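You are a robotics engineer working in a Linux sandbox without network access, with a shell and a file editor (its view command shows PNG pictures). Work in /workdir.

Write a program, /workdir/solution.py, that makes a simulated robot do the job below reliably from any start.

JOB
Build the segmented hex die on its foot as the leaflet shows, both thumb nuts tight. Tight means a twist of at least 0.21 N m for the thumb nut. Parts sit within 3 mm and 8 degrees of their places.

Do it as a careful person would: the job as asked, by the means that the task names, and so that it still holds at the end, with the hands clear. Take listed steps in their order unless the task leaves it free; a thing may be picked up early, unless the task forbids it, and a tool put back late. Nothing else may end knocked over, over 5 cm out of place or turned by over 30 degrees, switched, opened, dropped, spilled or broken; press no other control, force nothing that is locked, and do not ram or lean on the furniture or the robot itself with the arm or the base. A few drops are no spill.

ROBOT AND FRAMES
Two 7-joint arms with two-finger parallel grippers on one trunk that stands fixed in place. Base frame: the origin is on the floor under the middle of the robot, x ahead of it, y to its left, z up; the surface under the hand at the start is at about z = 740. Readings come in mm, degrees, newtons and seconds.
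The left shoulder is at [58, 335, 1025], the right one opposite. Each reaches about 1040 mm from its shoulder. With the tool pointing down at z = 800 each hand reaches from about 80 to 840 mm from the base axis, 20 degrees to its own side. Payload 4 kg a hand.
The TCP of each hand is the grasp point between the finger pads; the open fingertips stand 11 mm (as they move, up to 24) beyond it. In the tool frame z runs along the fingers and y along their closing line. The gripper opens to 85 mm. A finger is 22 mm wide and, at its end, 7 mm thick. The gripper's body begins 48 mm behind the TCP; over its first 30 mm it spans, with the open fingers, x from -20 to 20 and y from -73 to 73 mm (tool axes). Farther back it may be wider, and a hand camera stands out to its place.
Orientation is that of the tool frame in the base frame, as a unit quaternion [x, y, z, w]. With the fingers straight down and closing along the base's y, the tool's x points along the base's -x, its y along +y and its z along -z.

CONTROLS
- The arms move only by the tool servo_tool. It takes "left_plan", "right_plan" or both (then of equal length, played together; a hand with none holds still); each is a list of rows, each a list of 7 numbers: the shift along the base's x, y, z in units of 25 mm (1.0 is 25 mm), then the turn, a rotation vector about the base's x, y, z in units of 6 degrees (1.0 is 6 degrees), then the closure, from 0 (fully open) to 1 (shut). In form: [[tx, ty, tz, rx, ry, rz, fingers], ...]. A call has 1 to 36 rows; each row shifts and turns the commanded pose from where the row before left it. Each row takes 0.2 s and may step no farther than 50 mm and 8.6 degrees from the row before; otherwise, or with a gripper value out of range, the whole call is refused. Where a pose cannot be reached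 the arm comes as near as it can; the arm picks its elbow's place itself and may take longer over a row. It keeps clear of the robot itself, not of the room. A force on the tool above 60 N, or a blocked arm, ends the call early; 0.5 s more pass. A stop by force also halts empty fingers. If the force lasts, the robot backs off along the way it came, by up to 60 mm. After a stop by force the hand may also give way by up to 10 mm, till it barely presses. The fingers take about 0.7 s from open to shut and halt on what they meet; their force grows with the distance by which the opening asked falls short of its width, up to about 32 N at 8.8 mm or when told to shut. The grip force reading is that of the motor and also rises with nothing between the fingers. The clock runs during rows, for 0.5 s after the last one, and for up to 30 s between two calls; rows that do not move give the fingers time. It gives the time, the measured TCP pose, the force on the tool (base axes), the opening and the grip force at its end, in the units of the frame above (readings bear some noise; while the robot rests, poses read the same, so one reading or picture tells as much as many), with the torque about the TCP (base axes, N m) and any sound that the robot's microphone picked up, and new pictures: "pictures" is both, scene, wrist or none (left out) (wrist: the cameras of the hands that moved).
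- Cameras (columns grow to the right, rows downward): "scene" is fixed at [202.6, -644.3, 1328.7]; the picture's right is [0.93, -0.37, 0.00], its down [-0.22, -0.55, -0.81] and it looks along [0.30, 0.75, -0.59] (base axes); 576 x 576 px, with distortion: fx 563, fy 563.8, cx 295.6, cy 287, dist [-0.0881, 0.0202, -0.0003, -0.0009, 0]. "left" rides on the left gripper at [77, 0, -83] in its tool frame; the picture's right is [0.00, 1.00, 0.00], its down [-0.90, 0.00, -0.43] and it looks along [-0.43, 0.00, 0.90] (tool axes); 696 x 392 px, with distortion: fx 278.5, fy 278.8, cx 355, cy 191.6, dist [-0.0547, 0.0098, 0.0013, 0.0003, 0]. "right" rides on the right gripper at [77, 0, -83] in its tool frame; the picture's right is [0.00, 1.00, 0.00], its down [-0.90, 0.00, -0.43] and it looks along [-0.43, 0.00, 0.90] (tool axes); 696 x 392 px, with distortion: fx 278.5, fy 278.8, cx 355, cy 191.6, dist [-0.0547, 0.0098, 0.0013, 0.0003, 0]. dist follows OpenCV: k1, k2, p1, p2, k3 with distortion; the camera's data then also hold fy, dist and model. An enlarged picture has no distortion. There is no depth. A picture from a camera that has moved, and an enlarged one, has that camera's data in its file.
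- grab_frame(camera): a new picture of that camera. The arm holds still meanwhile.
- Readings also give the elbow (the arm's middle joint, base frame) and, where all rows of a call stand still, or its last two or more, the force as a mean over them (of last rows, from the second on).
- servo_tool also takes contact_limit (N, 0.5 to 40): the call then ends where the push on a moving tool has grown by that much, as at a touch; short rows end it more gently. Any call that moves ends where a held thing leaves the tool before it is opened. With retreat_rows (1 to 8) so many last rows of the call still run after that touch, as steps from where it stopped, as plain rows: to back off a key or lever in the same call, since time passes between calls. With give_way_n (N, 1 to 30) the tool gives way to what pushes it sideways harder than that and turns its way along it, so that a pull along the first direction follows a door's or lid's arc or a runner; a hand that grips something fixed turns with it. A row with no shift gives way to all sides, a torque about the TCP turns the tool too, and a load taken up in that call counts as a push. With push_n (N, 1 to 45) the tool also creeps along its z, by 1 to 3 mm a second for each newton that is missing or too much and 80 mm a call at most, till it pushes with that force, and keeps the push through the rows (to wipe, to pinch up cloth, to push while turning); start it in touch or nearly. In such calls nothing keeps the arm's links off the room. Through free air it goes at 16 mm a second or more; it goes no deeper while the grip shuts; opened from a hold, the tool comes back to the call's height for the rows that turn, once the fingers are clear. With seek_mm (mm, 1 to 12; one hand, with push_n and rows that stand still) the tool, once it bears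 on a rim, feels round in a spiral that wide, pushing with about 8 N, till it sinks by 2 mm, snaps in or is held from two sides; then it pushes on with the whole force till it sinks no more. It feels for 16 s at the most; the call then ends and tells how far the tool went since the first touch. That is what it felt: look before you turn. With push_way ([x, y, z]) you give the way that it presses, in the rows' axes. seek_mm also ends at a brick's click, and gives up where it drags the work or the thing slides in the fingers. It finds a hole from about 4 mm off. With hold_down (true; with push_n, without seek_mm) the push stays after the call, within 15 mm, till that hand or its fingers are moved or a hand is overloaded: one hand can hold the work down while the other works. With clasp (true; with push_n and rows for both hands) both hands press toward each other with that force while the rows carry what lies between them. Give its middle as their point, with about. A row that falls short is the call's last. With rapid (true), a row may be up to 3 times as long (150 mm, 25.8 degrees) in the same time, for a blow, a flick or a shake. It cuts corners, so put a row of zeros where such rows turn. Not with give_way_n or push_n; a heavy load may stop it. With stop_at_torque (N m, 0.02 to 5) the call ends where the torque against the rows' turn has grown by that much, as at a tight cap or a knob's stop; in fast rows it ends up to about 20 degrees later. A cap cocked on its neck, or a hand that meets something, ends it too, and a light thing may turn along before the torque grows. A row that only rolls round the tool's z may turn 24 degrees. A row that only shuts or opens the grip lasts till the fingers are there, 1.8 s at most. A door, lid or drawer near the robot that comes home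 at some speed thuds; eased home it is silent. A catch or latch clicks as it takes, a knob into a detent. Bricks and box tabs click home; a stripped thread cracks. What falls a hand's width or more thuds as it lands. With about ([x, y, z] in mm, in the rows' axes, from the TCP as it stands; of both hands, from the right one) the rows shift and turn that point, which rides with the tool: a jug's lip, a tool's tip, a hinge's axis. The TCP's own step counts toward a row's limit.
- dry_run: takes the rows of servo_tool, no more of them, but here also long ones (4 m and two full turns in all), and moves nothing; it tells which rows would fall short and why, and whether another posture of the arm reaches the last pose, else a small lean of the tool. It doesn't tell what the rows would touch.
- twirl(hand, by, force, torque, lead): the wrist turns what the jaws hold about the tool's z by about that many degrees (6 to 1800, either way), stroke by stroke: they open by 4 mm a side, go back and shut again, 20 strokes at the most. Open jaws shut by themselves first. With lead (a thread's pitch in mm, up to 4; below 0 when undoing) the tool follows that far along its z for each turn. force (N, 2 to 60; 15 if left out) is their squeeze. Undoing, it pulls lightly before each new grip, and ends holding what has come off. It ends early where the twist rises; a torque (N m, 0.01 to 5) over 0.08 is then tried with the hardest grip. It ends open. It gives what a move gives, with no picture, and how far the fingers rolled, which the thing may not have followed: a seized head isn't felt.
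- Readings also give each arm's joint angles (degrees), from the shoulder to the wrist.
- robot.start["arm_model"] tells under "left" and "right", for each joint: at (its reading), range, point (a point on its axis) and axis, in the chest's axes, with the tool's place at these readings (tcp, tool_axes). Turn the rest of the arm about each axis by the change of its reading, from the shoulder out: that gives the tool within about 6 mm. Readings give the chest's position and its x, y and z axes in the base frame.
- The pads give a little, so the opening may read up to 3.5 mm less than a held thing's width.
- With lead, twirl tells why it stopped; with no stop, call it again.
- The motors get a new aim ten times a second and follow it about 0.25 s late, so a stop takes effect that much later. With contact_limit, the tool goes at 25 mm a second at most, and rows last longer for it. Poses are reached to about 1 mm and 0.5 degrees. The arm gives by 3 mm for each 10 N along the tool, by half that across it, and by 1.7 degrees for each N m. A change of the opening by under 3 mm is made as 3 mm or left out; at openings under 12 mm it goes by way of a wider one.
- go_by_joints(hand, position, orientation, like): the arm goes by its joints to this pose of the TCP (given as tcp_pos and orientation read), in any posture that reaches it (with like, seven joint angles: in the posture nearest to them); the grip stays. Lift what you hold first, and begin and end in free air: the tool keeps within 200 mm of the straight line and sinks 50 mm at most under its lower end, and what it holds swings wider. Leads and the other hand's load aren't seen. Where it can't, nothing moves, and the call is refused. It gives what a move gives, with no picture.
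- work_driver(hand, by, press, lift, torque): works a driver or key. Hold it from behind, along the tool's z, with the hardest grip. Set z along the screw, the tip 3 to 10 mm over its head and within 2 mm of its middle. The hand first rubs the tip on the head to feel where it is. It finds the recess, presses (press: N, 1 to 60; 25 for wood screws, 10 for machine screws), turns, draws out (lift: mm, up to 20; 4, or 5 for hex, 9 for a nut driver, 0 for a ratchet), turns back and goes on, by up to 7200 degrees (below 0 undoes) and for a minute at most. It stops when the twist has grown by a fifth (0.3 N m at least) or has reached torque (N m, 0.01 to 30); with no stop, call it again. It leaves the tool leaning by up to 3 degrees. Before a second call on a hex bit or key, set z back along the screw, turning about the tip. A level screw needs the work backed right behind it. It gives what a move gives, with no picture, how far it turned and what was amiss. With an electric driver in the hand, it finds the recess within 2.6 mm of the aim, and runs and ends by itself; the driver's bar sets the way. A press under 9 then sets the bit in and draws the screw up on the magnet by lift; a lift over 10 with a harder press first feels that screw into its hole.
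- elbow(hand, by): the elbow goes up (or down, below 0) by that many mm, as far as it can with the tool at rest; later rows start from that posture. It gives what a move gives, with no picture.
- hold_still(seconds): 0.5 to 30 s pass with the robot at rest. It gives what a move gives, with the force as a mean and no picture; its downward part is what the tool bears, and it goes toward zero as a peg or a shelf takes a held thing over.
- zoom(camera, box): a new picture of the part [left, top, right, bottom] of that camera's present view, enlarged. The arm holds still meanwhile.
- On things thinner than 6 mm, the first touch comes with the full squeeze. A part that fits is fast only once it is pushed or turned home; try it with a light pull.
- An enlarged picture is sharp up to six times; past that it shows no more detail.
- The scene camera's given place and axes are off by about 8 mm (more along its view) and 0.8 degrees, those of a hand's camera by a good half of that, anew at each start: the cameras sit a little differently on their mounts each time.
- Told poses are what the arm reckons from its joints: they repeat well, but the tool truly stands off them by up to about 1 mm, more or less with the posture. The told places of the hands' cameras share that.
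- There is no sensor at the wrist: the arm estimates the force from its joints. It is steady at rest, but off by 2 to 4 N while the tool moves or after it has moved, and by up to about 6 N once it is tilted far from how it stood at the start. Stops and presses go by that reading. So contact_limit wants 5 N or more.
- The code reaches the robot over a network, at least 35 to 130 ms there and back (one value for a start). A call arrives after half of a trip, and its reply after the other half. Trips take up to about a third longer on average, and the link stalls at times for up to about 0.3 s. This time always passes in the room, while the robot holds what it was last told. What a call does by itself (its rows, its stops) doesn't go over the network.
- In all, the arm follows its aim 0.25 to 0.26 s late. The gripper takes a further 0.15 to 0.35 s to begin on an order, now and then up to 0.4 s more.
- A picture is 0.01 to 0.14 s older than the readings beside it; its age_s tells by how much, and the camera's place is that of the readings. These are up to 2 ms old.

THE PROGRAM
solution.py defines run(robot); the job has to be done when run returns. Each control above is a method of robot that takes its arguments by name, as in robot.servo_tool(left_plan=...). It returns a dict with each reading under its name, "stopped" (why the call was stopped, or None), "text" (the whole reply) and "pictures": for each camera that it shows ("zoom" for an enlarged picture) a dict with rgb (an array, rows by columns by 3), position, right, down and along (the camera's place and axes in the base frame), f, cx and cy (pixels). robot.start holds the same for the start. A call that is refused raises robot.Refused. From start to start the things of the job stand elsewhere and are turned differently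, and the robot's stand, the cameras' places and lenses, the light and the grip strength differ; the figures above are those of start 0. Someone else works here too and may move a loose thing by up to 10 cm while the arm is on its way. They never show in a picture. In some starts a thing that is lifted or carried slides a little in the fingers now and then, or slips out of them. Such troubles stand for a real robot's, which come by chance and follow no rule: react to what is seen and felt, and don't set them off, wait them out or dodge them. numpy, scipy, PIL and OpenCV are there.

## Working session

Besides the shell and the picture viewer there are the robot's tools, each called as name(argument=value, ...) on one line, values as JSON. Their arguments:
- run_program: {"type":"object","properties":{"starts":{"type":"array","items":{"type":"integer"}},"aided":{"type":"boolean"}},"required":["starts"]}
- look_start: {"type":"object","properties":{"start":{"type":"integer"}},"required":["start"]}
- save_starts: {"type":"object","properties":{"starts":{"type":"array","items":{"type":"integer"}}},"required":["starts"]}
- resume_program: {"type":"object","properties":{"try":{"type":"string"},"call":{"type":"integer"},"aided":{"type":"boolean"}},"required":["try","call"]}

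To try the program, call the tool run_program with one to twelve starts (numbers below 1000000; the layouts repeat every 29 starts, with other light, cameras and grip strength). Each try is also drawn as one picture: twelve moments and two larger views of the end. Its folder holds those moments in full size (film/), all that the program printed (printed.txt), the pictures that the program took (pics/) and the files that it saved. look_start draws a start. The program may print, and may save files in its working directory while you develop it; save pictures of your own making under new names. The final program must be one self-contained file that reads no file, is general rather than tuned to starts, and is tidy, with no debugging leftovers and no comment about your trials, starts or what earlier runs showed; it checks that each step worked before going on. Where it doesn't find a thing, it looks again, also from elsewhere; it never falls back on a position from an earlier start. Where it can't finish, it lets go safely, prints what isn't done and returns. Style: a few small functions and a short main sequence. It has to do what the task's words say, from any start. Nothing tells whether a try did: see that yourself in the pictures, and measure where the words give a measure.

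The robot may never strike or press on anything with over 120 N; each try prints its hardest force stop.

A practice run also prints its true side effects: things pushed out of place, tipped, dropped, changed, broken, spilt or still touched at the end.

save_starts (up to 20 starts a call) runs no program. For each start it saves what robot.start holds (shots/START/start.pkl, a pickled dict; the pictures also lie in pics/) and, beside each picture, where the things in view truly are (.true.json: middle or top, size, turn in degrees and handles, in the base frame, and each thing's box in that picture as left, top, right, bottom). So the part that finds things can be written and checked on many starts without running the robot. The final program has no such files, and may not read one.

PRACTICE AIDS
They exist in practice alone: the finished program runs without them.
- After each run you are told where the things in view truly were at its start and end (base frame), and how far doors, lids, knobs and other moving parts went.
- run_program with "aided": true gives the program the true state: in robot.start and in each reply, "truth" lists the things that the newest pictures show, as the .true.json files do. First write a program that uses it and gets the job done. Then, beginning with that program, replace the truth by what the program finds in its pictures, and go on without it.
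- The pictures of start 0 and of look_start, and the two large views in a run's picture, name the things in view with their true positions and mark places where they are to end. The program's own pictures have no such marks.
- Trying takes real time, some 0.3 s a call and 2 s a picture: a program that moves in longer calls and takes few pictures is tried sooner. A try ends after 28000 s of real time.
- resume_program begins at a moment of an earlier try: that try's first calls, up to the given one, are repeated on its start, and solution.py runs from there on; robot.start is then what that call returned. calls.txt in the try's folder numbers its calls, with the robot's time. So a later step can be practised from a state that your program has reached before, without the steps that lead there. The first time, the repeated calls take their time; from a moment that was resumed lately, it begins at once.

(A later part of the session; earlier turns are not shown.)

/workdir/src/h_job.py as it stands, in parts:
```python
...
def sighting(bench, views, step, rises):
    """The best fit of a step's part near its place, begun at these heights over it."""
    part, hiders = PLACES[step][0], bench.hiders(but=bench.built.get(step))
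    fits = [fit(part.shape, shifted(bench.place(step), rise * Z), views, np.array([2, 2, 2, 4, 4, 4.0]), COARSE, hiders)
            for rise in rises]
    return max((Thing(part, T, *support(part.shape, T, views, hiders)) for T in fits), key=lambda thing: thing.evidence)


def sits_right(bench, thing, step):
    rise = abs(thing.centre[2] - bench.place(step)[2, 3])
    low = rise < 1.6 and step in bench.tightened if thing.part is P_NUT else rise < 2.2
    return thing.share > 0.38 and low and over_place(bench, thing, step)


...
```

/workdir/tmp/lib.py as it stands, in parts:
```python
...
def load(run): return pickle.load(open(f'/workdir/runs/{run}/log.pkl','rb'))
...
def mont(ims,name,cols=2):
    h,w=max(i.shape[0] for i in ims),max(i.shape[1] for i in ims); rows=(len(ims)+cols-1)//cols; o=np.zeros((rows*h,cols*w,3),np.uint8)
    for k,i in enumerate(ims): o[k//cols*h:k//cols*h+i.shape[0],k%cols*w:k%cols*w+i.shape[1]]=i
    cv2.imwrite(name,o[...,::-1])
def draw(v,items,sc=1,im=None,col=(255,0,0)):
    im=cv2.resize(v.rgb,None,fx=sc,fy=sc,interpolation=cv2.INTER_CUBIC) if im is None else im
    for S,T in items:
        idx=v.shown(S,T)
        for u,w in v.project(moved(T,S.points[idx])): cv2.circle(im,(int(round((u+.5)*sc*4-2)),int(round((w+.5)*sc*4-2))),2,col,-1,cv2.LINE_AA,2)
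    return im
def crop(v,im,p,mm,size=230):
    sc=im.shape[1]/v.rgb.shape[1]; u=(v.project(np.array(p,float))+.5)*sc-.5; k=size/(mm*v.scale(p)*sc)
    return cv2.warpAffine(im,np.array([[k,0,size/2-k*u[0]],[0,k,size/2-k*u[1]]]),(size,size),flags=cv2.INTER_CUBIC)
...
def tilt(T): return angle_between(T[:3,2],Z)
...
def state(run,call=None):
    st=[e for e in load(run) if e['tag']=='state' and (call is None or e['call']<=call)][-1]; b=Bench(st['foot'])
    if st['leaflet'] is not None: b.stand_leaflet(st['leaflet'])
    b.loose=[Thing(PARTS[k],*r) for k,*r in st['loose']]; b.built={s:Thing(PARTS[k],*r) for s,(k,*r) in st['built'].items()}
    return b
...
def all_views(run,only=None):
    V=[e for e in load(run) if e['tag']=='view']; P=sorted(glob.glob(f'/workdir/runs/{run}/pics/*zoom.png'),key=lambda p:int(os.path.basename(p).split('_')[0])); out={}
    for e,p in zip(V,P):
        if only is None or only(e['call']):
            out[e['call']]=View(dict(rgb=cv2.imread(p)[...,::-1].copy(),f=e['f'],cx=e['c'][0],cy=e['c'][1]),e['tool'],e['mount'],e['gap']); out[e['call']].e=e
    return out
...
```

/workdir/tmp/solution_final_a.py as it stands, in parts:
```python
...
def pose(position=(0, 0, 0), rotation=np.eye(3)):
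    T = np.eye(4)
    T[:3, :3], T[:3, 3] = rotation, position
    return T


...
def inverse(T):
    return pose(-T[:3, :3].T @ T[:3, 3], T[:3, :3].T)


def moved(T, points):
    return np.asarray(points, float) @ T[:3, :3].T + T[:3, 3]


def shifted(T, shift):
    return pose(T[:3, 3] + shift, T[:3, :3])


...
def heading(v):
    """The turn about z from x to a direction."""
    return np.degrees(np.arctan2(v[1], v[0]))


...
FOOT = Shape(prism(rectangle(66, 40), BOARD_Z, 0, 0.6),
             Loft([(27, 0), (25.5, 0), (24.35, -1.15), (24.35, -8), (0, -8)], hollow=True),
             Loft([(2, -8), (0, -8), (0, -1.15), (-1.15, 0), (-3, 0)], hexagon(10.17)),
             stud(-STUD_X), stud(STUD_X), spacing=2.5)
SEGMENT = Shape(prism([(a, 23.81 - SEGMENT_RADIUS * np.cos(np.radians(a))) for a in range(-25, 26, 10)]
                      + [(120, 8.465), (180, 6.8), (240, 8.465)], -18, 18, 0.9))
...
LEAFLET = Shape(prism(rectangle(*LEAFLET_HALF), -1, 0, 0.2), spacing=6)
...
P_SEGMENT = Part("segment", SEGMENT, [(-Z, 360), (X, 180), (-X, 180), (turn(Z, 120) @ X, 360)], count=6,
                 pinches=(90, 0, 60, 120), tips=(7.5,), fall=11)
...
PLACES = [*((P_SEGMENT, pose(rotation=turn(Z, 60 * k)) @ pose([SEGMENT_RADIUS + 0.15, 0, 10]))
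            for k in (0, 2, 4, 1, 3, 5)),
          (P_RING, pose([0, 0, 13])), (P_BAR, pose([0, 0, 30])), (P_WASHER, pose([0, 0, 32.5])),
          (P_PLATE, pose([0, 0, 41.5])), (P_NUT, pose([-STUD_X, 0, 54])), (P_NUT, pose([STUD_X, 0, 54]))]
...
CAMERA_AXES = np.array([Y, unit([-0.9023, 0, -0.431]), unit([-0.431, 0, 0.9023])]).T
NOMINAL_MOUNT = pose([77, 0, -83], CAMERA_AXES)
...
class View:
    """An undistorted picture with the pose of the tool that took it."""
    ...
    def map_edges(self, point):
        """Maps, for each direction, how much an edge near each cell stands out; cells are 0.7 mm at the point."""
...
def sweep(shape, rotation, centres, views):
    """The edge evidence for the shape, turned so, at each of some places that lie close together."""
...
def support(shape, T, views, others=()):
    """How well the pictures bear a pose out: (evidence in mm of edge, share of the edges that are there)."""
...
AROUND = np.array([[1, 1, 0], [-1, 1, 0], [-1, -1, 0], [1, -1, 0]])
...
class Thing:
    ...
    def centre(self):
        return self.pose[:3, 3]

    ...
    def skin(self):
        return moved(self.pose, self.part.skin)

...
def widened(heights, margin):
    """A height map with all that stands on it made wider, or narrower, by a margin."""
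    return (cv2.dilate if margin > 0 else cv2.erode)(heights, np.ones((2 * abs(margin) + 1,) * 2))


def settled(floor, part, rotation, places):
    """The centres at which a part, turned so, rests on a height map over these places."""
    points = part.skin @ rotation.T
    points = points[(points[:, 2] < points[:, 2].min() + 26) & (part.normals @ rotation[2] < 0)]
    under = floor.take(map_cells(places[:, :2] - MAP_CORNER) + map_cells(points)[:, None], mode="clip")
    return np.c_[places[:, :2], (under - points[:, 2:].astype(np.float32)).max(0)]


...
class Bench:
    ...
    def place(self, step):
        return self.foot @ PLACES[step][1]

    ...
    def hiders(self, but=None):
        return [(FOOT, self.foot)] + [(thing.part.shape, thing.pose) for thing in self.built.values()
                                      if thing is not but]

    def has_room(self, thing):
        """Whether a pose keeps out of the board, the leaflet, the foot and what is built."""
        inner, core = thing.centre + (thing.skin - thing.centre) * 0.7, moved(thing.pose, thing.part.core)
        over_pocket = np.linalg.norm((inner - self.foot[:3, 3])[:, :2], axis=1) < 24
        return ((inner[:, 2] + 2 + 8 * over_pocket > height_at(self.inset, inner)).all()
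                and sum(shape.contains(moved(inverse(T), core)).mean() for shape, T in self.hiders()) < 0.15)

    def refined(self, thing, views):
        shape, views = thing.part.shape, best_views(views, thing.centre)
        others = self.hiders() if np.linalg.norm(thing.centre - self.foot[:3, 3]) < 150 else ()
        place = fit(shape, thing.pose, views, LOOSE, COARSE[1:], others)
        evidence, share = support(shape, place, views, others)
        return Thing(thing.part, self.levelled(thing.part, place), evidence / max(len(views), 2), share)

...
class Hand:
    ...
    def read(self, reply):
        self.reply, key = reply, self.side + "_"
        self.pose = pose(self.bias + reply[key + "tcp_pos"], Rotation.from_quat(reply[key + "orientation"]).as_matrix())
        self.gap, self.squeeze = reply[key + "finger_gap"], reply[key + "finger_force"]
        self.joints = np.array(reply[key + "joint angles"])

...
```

View /workdir/tmp/s26.png

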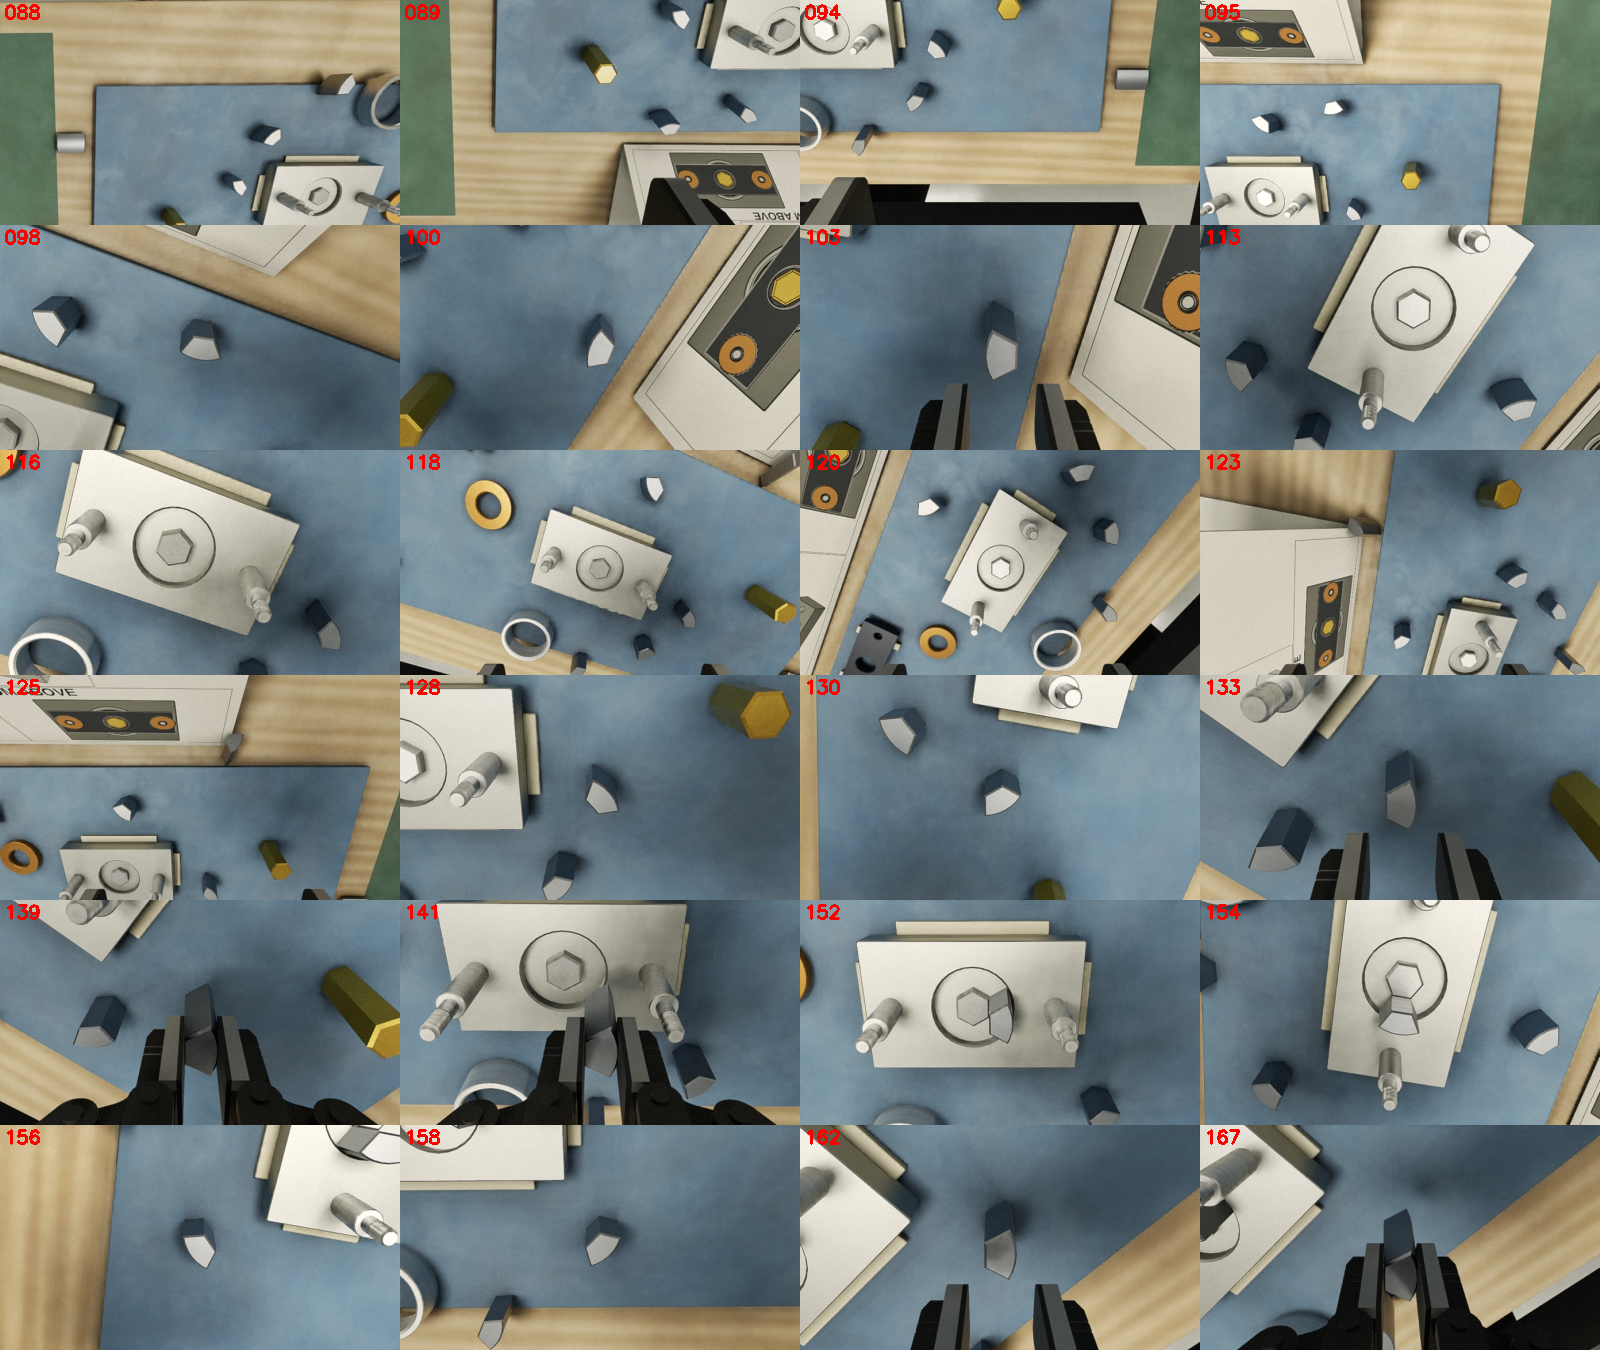

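```bash
cd /workdir && cat > tmp/lib29.py <<'E'
exec(open('/workdir/tmp/lib.py').read())
def view29(run,cal,n,side,gap=85):
    st=[e for e in load(cal) if e['tag']=='state'][-1]; mount,bias,_,_,off,W=st['hands'][side]
    j=json.load(open(f'/workdir/runs/{run}/pics/{n:03d}_zoom.json')); j['rgb']=cv2.imread(f'/workdir/runs/{run}/pics/{n:03d}_zoom.png')[...,::-1].copy()
    axes=np.array([j['right'],j['down'],j['along']]).T; R=Rotation.from_matrix(axes@CAMERA_AXES.T).as_matrix()
    told=bias+j['position']-R@NOMINAL_MOUNT[:3,3]
    return View(j,pose(told+np.c_[R,np.eye(3)]@np.linalg.solve(W,off),R),mount,gap)
E
cat > tmp/t32.py <<'E'
exec(open('/workdir/tmp/lib29.py').read())
B=state('030_start26',80); print(B.foot[:3,3], B.leaflet[:3,3], moved(B.leaflet,AROUND*[148.5,210,0]))
V=[view29('029_start26','030_start26',n,0) for n in (123,125)]
p=np.array([605,-222,759.])
np.set_printoptions(precision=0)
print(B.fixed[595+100:625+100:2,-236+1000:-206+1000:2]); print(np.isinf(B.inset[595+100:625+100:2,-236+1000:-206+1000:2]).astype(int))
np.set_printoptions(precision=2)
for v in V: v.map_edges(p)
best=[]
t0=time.process_time()
grid=np.array(list(itertools.product(np.arange(-4,4.1,2),repeat=3)))+p
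for g in P_SEGMENT.tumbles:
    for R in g:
        s=sweep(SEGMENT,R,grid,V); best.append((s.max()/2,len(best),pose(grid[s.argmax()],R)))
best.sort(reverse=True); print(len(best),time.process_time()-t0)
res=[]
for s,_,T in best[:8]:
    t=B.refined(Thing(P_SEGMENT,T),V); res.append(t); print(s,t.evidence,t.share,t.centre,t.pose[:3,2],tilt(t.pose),B.has_room(t),t.skin[:,2].min())
t=max(res,key=lambda t:t.evidence); pickle.dump(t.pose,open('tmp/lean26.pkl','wb'))
print('settled',settled(widened(B.fixed,-2),P_SEGMENT,t.pose[:3,:3],t.centre[None]),settled(widened(B.ground,-2),P_SEGMENT,t.pose[:3,:3],t.centre[None]))
print('in panel frame',moved(inverse(B.leaflet),t.skin).min(0),moved(inverse(B.leaflet),t.skin).max(0))
mont([crop(v,draw(v,[(SEGMENT,t.pose),(LEAFLET,B.leaflet)],3),p,110,600) for v in V],'tmp/o.png')
E
python tmp/t32.py
```

```text
[454.9  -89.53 775.98] [681.3  -10.32 876.38] [[ 758.49  199.32 1003.83]
 [ 610.33  199.98  746.43]
 [ 604.11 -219.96  748.93]
 [ 752.28 -220.62 1006.33]]
[[740. 740. 740. 740. 740. 740. 740. 740. 740. 740. 740. 740. 740. 740. 740.]
 [740. 740. 740. 740. 740. 740. 740. 740. 740. 740. 740. 740. 740. 740. 740.]
 [740. 740. 740. 740. 740. 740. 740. 740. 740. 740. 740. 740. 740. 740. 740.]
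 [740. 740. 740. 740. 740. 740. 740. 740. 740. 740. 740. 740. 740. 740. 740.]
 [740. 740. 740. 740. 740. 740. 740. 749. 749. 749. 749. 749. 749. 749. 749.]
 [740. 740. 740. 740. 740. 740. 740. 753. 753. 753. 753. 753. 753. 753. 753.]
 [740. 740. 740. 740. 740. 740. 740. 756. 756. 756. 756. 756. 756. 756. 756.]
 [740. 740. 740. 740. 740. 740. 740. 760. 760. 760. 760. 760. 760. 760. 760.]
 [740. 740. 740. 740. 740. 740. 740. 763. 763. 763. 763. 763. 763. 763. 763.]
 [740. 740. 740. 740. 740. 740. 740. 767. 767. 767. 767. 767. 767. 767. 767.]
 [740. 740. 740. 740. 740. 740. 740. 770. 770. 770. 770. 770. 770. 770. 770.]
 [740. 740. 740. 740. 740. 740. 740. 774. 774. 774. 774. 774. 774. 774. 774.]
 [740. 740. 740. 740. 740. 740. 740. 777. 777. 777. 777. 777. 777. 777. 777.]
 [740. 740. 740. 740. 740. 740. 740. 781. 781. 781. 781. 781. 781. 781. 781.]
 [740. 740. 740. 740. 740. 740. 740. 784. 784. 784. 784. 784. 784. 784. 784.]]
[[0 0 0 0 0 0 0 0 0 0 0 0 0 0 0]
 [0 0 0 0 0 0 0 0 0 0 0 0 0 0 0]
 [0 0 0 0 0 0 0 0 0 0 0 0 0 0 0]
 [0 0 0 0 0 0 0 0 0 0 0 0 0 0 0]
 [0 0 0 0 0 0 0 0 0 0 0 0 0 0 0]
 [0 0 0 0 0 0 0 1 1 1 1 1 1 1 1]
 [0 0 0 0 0 0 0 1 1 1 1 1 1 1 1]
 [0 0 0 0 0 0 0 1 1 1 1 1 1 1 1]
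 [0 0 0 0 0 0 0 1 1 1 1 1 1 1 1]
 [0 0 0 0 0 0 0 1 1 1 1 1 1 1 1]
 [0 0 0 0 0 0 0 1 1 1 1 1 1 1 1]
 [0 0 0 0 0 0 0 1 1 1 1 1 1 1 1]
 [0 0 0 0 0 0 0 1 1 1 1 1 1 1 1]
 [0 0 0 0 0 0 0 1 1 1 1 1 1 1 1]
 [0 0 0 0 0 0 0 1 1 1 1 1 1 1 1]]
3097 1.351193259
15.6043062210083 64.72593818400166 0.5798851241673992 [ 604.69 -221.99  759.86] [ 0.49 -0.04  0.87] 29.32852595977452 False 740.4401079684328
15.181823253631592 64.06379387151969 0.5767545722477673 [ 604.71 -221.97  759.88] [ 0.49 -0.04  0.87] 29.15189789549287 False 740.4481824600196
14.925996780395508 64.81940010856067 0.5804355821158061 [ 604.7  -221.98  760.  ] [ 0.49 -0.05  0.87] 29.282995702483888 False 740.5716277427039
14.52750825881958 64.71680470950093 0.5800482231321823 [ 604.72 -221.99  760.13] [ 0.49 -0.04  0.87] 29.14536171436147 False 740.706277816562
14.435526371002197 64.33991138862396 0.5781322146817691 [ 604.72 -221.99  759.86] [ 0.49 -0.04  0.87] 29.143880273874807 False 740.4455165747892
13.303768634796143 37.88777043009149 0.45308995288223225 [ 606.91 -221.41  758.15] [ 0.34 -0.07  0.94] 20.56023714769599 False 738.4641697756518
12.330560684204102 -8.155764228434748 0.21618835600311898 [ 603.61 -223.48  757.45] [-0.99  0.08 -0.08] 94.65888808756425 False 748.9416533394907
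11.98987889289856 10.19382697131195 0.29991949926589034 [ 603.01 -223.43  759.72] [ 0.57 -0.01  0.82] 35.08614667433647 False 739.0766284085616
settled [[ 604.7  -221.98  767.86]] [[ 604.7  -221.98  759.41]]
in panel frame [-156.89 -222.2    -3.84] [-120.38 -202.48   17.05]
```

View /workdir/tmp/o.png

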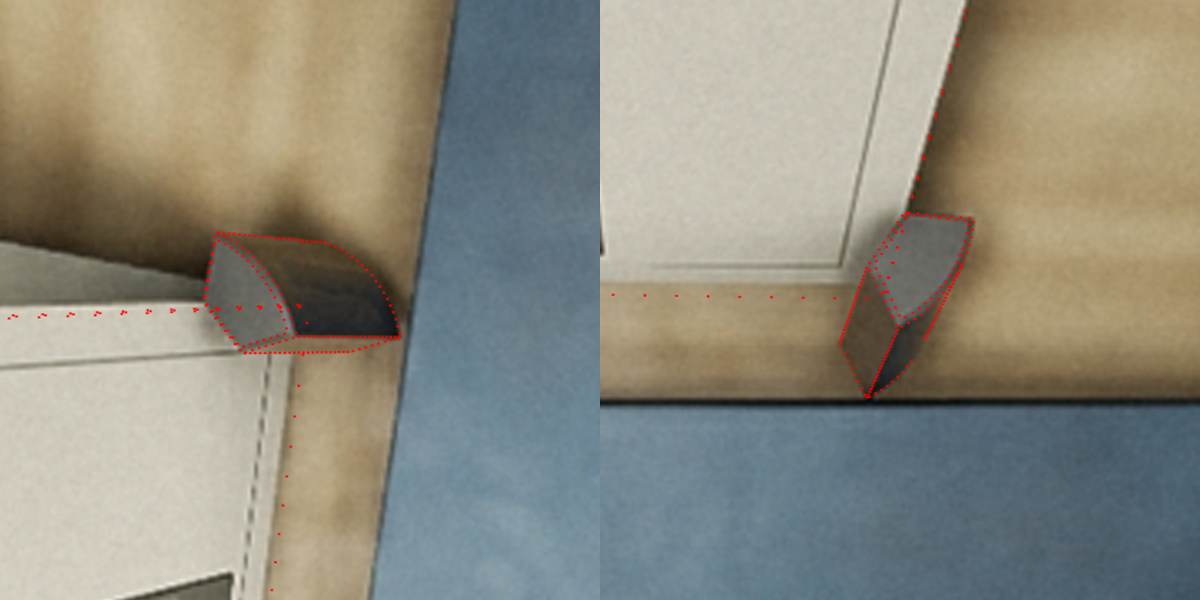

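```bash
cd /workdir && cat > tmp/t33.py <<'E'
exec(open('/workdir/tmp/lib29.py').read())
import re, multiprocessing as mp
def job(run):
    out=[]
    N=open(f'runs/{run}/notes.txt').read(); hits=[(int(a),int(b)) for a,b in re.findall(r'\[(\d+)\] sits (\d+) ',N) if int(b)>=7]
    calls=sorted(e['call'] for e in load(run) if e['tag']=='view')
    need={c:[k for k in calls if k<=c][-2:] for c,_ in hits}; A=all_views(run,lambda c:any(c in v for v in need.values()))
    for c,s in hits:
        B=state(run,c); B.built[s]=Thing(PLACES[s][0],B.place(s)); V=[A[k] for k in need[c]]
        for k in (7,):
            t=sighting(B,V,k,[0]); d=t.centre-B.place(k)[:3,3]; ok=sits_right(B,t,k)
            u=sighting(B,V,k,range(-2,40,2)); du=u.centre-B.place(k)[:3,3]
            out.append((run,s,k,ok,t.share,t.evidence,d,u.share,u.evidence,du,sits_right(B,u,k)))
    return out
if __name__=='__main__':
    runs=[os.path.basename(p) for p in sorted(glob.glob('runs/02[578]_start*')+glob.glob('runs/030_start*'))]
    with mp.Pool(2) as P: R=sum(P.map(job,runs,1),[])
    pickle.dump(R,open('tmp/t33.pkl','wb'))
    for s in range(7,12):
        r=[x for x in R if x[1]==s]; print(s,len(r),'ok',sum(x[3] for x in r),'ok2',sum(x[10] for x in r),'share',np.sort([x[4] for x in r])[:5],'dz',np.sort([abs(x[6][2]) for x in r])[-4:])
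    for x in R:
        if not x[3] or not x[10]: print(*x)
E
time OMP_NUM_THREADS=1 python tmp/t33.py
```

```text
7 32 ok 32 ok2 31 share [0.53 0.61 0.61 0.67 0.67] dz [0.46 0.47 0.59 0.92]
8 32 ok 32 ok2 32 share [0.57 0.63 0.64 0.65 0.66] dz [0.57 0.69 0.85 0.92]
9 32 ok 32 ok2 31 share [0.49 0.52 0.55 0.55 0.58] dz [0.74 0.88 0.99 1.  ]
10 32 ok 32 ok2 32 share [0.49 0.49 0.51 0.52 0.54] dz [0.67 0.68 0.7  0.7 ]
11 32 ok 32 ok2 32 share [0.51 0.53 0.54 0.55 0.57] dz [0.69 0.71 0.79 0.96]
027_start58 7 7 True 0.531100486128503 100.4463497997104 [-0.48 -0.29  0.39] 0.5518744950642055 111.84629838231841 [-0.09 -0.18  3.88] False
027_start70 9 7 True 0.49348357083411953 84.1303226792279 [ 0.7   0.09 -1.  ] 0.5466870955707954 99.91885855736766 [ 0.79 -0.16  2.9 ] False
real	2m8.709s
user	4m8.147s
sys	0m2.148s
```

```bash
cd /workdir && grep -n "#D" src/d_bench.py src/h_job.py src/e_hand.py | cut -c1-170; cat tmp/ed.py
```

```text
src/d_bench.py:108:        self.leaflet = None  #D
src/d_bench.py:120:        self.leaflet = panel  #D
src/h_job.py:34:    note("load", load.share, T[:3, 3] - load.centre, rotvec(T[:3, :3] @ load.pose[:3, :3].T), [f[0] for f in fits], draw=(view, shape, T))  #D
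src/h_job.py:49:    note("last look", support(part.shape, seen, [view], hiders), seen[:3, 3] - thing.centre, draw=(view, part.shape, seen))  #D
src/h_job.py:60:    note("gripped", hand.gap, move.width, hand.pose[:3, 3] - tool[:3, 3], tilt_of(tool), hand.reply[hand.side + "_finger_force"])  #D
src/h_job.py:91:    note("landed", hand.pose[:3, 3] - tool[:3, 3], landed[:3, 3], tilt_of(tool), down)  #D
src/h_job.py:147:    note("shoved", thing.part.name, thing.centre, drag, tilt_of(tool), hand.pose[:3, 3] - tool[:3, 3])  #D
src/h_job.py:163:        note("foot", foot[:3, 3] - bench.foot[:3, 3], apart(foot, bench.foot)[1], support(FOOT, foot, [view], hiders), draw=(view, FOOT, foot))  #D
src/h_job.py:184:        note("lowered", part.name, hand.pose[:3, 3] - tool[:3, 3], "tips", hand.pose[2, 3] - tip_reach(hand.gap) - bench.foot[2, 3])  #D
src/h_job.py:198:        note("dropped in", hand.gap)  #D
src/h_job.py:293:    note("foot seen", support(FOOT, bench.foot, views, bench.hiders()[1:]))  #D
src/h_job.py:300:        note("sits" if sits_right(bench, thing, k) else "SITS NOT", k, part.name, thing.share, thing.centre - bench.place(k)[:3, 3], apart(thing.pose, be
src/h_job.py:326:    note("around", point, [(t.part.name[-3:], t.share, np.round(t.centre).astype(int), round(angle_between(t.pose[:3, 2], Z))) for t in bench.loose if np
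src/h_job.py:358:            note("gone", part.name, point)  #D
src/h_job.py:375:            note("close", thing.part.name, thing.share, thing.centre, -thing.pose[2, :3], move and (move.hand.side, move.cost, move.downs, move.floor))  
src/h_job.py:434:        step = snapshot(bench, hands, step, action)  #D
src/h_job.py:441:            note("TROUBLE", trouble)  #D
src/h_job.py:466:    bench = restored(hands) or explore(hands)  #D
def sub(p,a,b):
    p='/workdir/src/'+p; s=open(p).read(); assert s.count(a)>=1,(p,a); open(p,'w').write(s.replace(a,b))
def between(p,a,b,new):
    p='/workdir/src/'+p; s=open(p).read(); i=s.index(a); j=s.index(b,i) if b else len(s); open(p,'w').write(s[:i]+new+s[j:])
```

```bash
cd /workdir && cat > tmp/t34.py <<'E'
exec(open('/workdir/tmp/lib29.py').read())
import re, multiprocessing as mp
B=state('030_start20'); print(sorted(B.built))
for ns,side,upto in (((485,487),1,9),((551,553),1,10),((594,596),1,10),((662,664),1,11),((703,705),1,11)):
    B.built={s:Thing(PLACES[s][0],B.place(s)) for s in range(upto+1)}
    for side in (0,1):
        V=[view29('029_start20','030_start20',n,side) for n in ns]
        f=support(FOOT,B.foot,V,B.hiders()[1:])[1]
        if f<0.25: continue
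        t=sighting(B,V,7,[0]); u=sighting(B,V,7,range(-2,40,2))
        print(ns,side,'foot %.2f'%f,sits_right(B,t,7),'%.2f %.0f'%(t.share,t.evidence),t.centre-B.place(7)[:3,3],'| %.2f %.0f'%(u.share,u.evidence),u.centre-B.place(7)[:3,3],tilt(u.pose),heading(u.pose[:3,0]),B.has_room(u))
P7=PLACES[7]
def job(run):
    out=[]
    N=open(f'runs/{run}/notes.txt').read(); hits=[(int(a),int(b)) for a,b in re.findall(r'\[(\d+)\] sits (\d+) ',N) if int(b) in (7,9,11)]
    calls=sorted(e['call'] for e in load(run) if e['tag']=='view')
    need={c:[k for k in calls if k<=c][-2:] for c,_ in hits}; A=all_views(run,lambda c:any(c in v for v in need.values()))
    for c,s in hits:
        B=state(run,c); B.built[s]=Thing(PLACES[s][0],B.place(s)); V=[A[k] for k in need[c]]
        for low in (4,8,15,25):
            PLACES[7]=(P7[0],shifted(P7[1],-low*Z)); t=sighting(B,V,7,[0]); out.append((s,low,sits_right(B,t,7),t.share)); PLACES[7]=P7
    return out
runs=[os.path.basename(p) for p in sorted(glob.glob('runs/02[578]_start*'))]
with mp.Pool(2) as P: R=sum(P.map(job,runs,1),[])
for s in (7,9,11):
    for low in (4,8,15,25):
        r=[x for x in R if x[:2]==(s,low)]; print(s,low,len(r),'accepted',sum(x[2] for x in r),np.sort([x[3] for x in r if x[2]])[-4:])
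E
time OMP_NUM_THREADS=1 python tmp/t34.py
```

```text
[0, 1, 2, 3, 4, 5, 6, 7, 8, 9, 10]
(485, 487) 1 foot 0.58 False 0.15 -34 [-0.88  0.18  2.74] | 0.16 -31 [-0.92 -1.18 11.82] 2.940917650356445 -90.43416865332482 False
(551, 553) 1 foot 0.52 False 0.12 -43 [ 0.48 -0.17  1.05] | 0.12 -43 [ 0.7  -1.19  1.13] 3.0574246156887606 -89.44269279064468 False
(594, 596) 1 foot 0.50 False 0.09 -49 [1.83 0.23 0.38] | 0.20 -20 [ 0.62 -0.53 38.89] 0.3336824998419189 -94.22616794780603 False
(662, 664) 1 foot 0.57 False 0.14 -39 [-1.92 -0.67  1.17] | 0.71 176 [-2.32 -2.06 25.78] 9.870071438223878 -79.6724513145995 False
(703, 705) 1 foot 0.52 False 0.16 -29 [-0.38 -1.04 -3.84] | 0.20 -25 [-2.16 -1.3  35.97] 3.7911779765884597 -85.19287078551667 False
7 4 30 accepted 0 []
7 8 30 accepted 0 []
7 15 30 accepted 0 []
7 25 30 accepted 0 []
9 4 30 accepted 0 []
9 8 30 accepted 0 []
9 15 30 accepted 0 []
9 25 30 accepted 0 []
11 4 30 accepted 0 []
11 8 30 accepted 0 []
11 15 30 accepted 0 []
11 25 30 accepted 0 []
real	0m22.313s
user	0m35.191s
sys	0m0.612s
```

```bash
cd /workdir && grep -n "sits\" if" src/h_job.py && sed -n 274,312p src/h_job.py && sed -n 345,385p src/h_job.py && sed -n 104,130p src/d_bench.py && grep -n "def survey" -A20 src/g_move.py
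```

```text
300:        note("sits" if sits_right(bench, thing, k) else "SITS NOT", k, part.name, thing.share, thing.centre - bench.place(k)[:3, 3], apart(thing.pose, bench.place(k))[1], **(dict(draw=(views[-1], part.shape, thing.pose)) if k == step else {}))  #D

def sighting(bench, views, step, rises):
    """The best fit of a step's part near its place, begun at these heights over it."""
    part, hiders = PLACES[step][0], bench.hiders(but=bench.built.get(step))
    fits = [fit(part.shape, shifted(bench.place(step), rise * Z), views, np.array([2, 2, 2, 4, 4, 4.0]), COARSE, hiders)
            for rise in rises]
    return max((Thing(part, T, *support(part.shape, T, views, hiders)) for T in fits), key=lambda thing: thing.evidence)


def sits_right(bench, thing, step):
    rise = abs(thing.centre[2] - bench.place(step)[2, 3])
    low = rise < 1.6 and step in bench.tightened if thing.part is P_NUT else rise < 2.2
    return thing.share > 0.38 and low and over_place(bench, thing, step)


def inspect(bench, hand, step):
    """Looks whether the part of a step sits in its place; a segment may have come to any of the six."""
    part = PLACES[step][0]
    views = close_views(hand, bench, bench.place(step)[:3, 3])
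    note("foot seen", support(FOOT, bench.foot, views, bench.hiders()[1:]))  #D
    if support(FOOT, bench.foot, views, bench.hiders()[1:])[1] < 0.22:
        raise Lost("the foot is not in its place")
    for k in [step] + [k for k, (other, _) in enumerate(PLACES) if other is part is P_SEGMENT and k != step]:
        thing = sighting(bench, views, k, [0])
        if not sits_right(bench, thing, k) and (k == step or k in bench.built):
            thing = sighting(bench, views, k, range(-2, part.entry + 12 - round(PLACES[k][1][2, 3] - part.half), 2))
        note("sits" if sits_right(bench, thing, k) else "SITS NOT", k, part.name, thing.share, thing.centre - bench.place(k)[:3, 3], apart(thing.pose, bench.place(k))[1], **(dict(draw=(views[-1], part.shape, thing.pose)) if k == step else {}))  #D
        bench.built.pop(k, None)
        if sits_right(bench, thing, k):
            bench.forget(thing)
            bench.built[k] = Thing(part, bench.place(k))
        elif thing.share > 0.48 and bench.has_room(thing):
            bench.forget(thing)
            bench.loose.append(thing)


# ---------------------------------------------------------------- the job

MOST_TRIES = 42
    """The loose things of a kind, one after the other, each just seen from near by."""
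    passed = []
    for _ in range(12):
        things = [thing for thing in bench.likely(part)
                  if all(np.linalg.norm(thing.centre - other) > 10 for other in passed)]
        if not things:
            return
        point = min(things, key=lambda thing: bother(bench, thing, at_work(hands))).centre
        hand = nearer_hand(hands, point)
        found = bench.identify(close_views(hand, bench, point), point, (1, 1))
        found = [thing for thing in found if thing.part is part and np.linalg.norm(thing.centre - point) < 35]
        passed += [point] + [thing.centre for thing in found]
        if not found:
            note("gone", part.name, point)  #D
            look_around(bench, hand, point, part)
        yield from found


def choose(bench, hands, step):
    """A thing for a step and the way to take it, which is None if there is none."""
    part = PLACES[step][0]
    for spread in (None, 0, 100):
        if spread is not None:
            survey(bench, hands, spread)
            if bench.misses(part):
                look_around(bench, at_work(hands), bench.foot[:3, 3], part)
        blocked = []
        for thing in candidates(bench, hands, part):
            hand = nearer_hand(hands, thing.centre)
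            move = plan_move(bench, [hand, hand.other], thing, bench.place(step))
            note("close", thing.part.name, thing.share, thing.centre, -thing.pose[2, :3], move and (move.hand.side, move.cost, move.downs, move.floor))  #D
            if move or on_foot(bench, thing):
                return thing, move
            blocked.append(thing)
        if blocked:
            return max(blocked, key=lambda thing: thing.evidence), None
    raise Lost(f"no {part.name} is to be seen")


def nut_on_stud(bench, step):
    highest = bench.place(step)[2, 3] + P_NUT.fall + 3
    """The foot on its board, the leaflet, the loose parts and those built in."""

    def __init__(self, foot):
        self.foot, self.loose, self.built, self.tightened = foot, [], {}, set()
        self.leaflet = None  #D
        self.ground = np.full(MAP_SIZE, foot[2, 3] + TABLE_Z, np.float32)
        for x, y, half_x, half_y, top in FIXTURES:
            paint(self.ground, moved(foot, AROUND * [half_x, half_y, 0] + [x, y, top]))
        self.fixed, self.inset = self.ground.copy(), widened(self.ground, -4)
        for x in (-STUD_X, STUD_X):
            paint(self.fixed, moved(foot, stud(x).corners(7, 37)))
            paint(self.fixed, moved(foot, stud(x).corners(4.5, STUD_TOP)))

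    def stand_leaflet(self, panel):
        """Takes the leaflet, and the room behind its front, as an obstacle; no part is sought there."""
        before = self.fixed.copy()
        self.leaflet = panel  #D
        for x in np.arange(-LEAFLET_HALF[0], LEAFLET_HALF[0], 2):
            edge = moved(panel, [[x, LEAFLET_HALF[1] + 3, 1], [x, -LEAFLET_HALF[1] - 3, 1]])
            paint(self.fixed, np.r_[edge, edge - 200 * unit(panel[:3, 2] * [1, 1, 0])])
        self.inset[self.fixed > before + 12] = np.inf

    def place(self, step):
        return self.foot @ PLACES[step][1]

    def steps_left(self):
        return [step for step in range(len(PLACES)) if step not in self.built]
187:def survey(bench, hands, spread=0):
188-    """Looks for the loose parts from three sides with each hand; `spread` widens the search."""
189-    middle, views = bench.foot[:3, 3], []
190-    for hand in sorted(hands, key=lambda hand: abs(hand.pose[1, 3])):
191-        for ahead, aside, yaw in ((-53, 50, 0), (-53, 310, 0), (53, 200, 180)):
192-            stands = [upright_tool(middle + [ahead + nudge, (aside + spread) * hand.sign, rise], yaw * hand.sign)
193-                      for rise in (340, 300) for nudge in (0, -60, 60)]
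194-            tool = next((tool for tool in stands if hand.posture(tool)[0] is not None), None)
195-            if tool is not None:
196-                travel(hand, tool, bench.obstacles())
197-                hand.jaws(FULL_GAP)
198-                views += [hand.view(middle + [x, (175 + spread) * hand.sign, -15], 250 + spread / 2)
199-                          for x in (-100 - spread / 4, 100 + spread / 4)]
200-    bench.identify(views, middle - 20 * Z, (6 + spread // 70, 11 + spread // 30))
201-    note("survey", [(t.part.name[-3:], t.share, np.round(t.centre).astype(int)) for t in bench.loose])  #D
202-
203-
204-def explore(hands):
205-    """Calibrates both hands on the foot and maps the bench; gives None if that fails again and again."""
206-    for _ in range(3):
207-        try:
```

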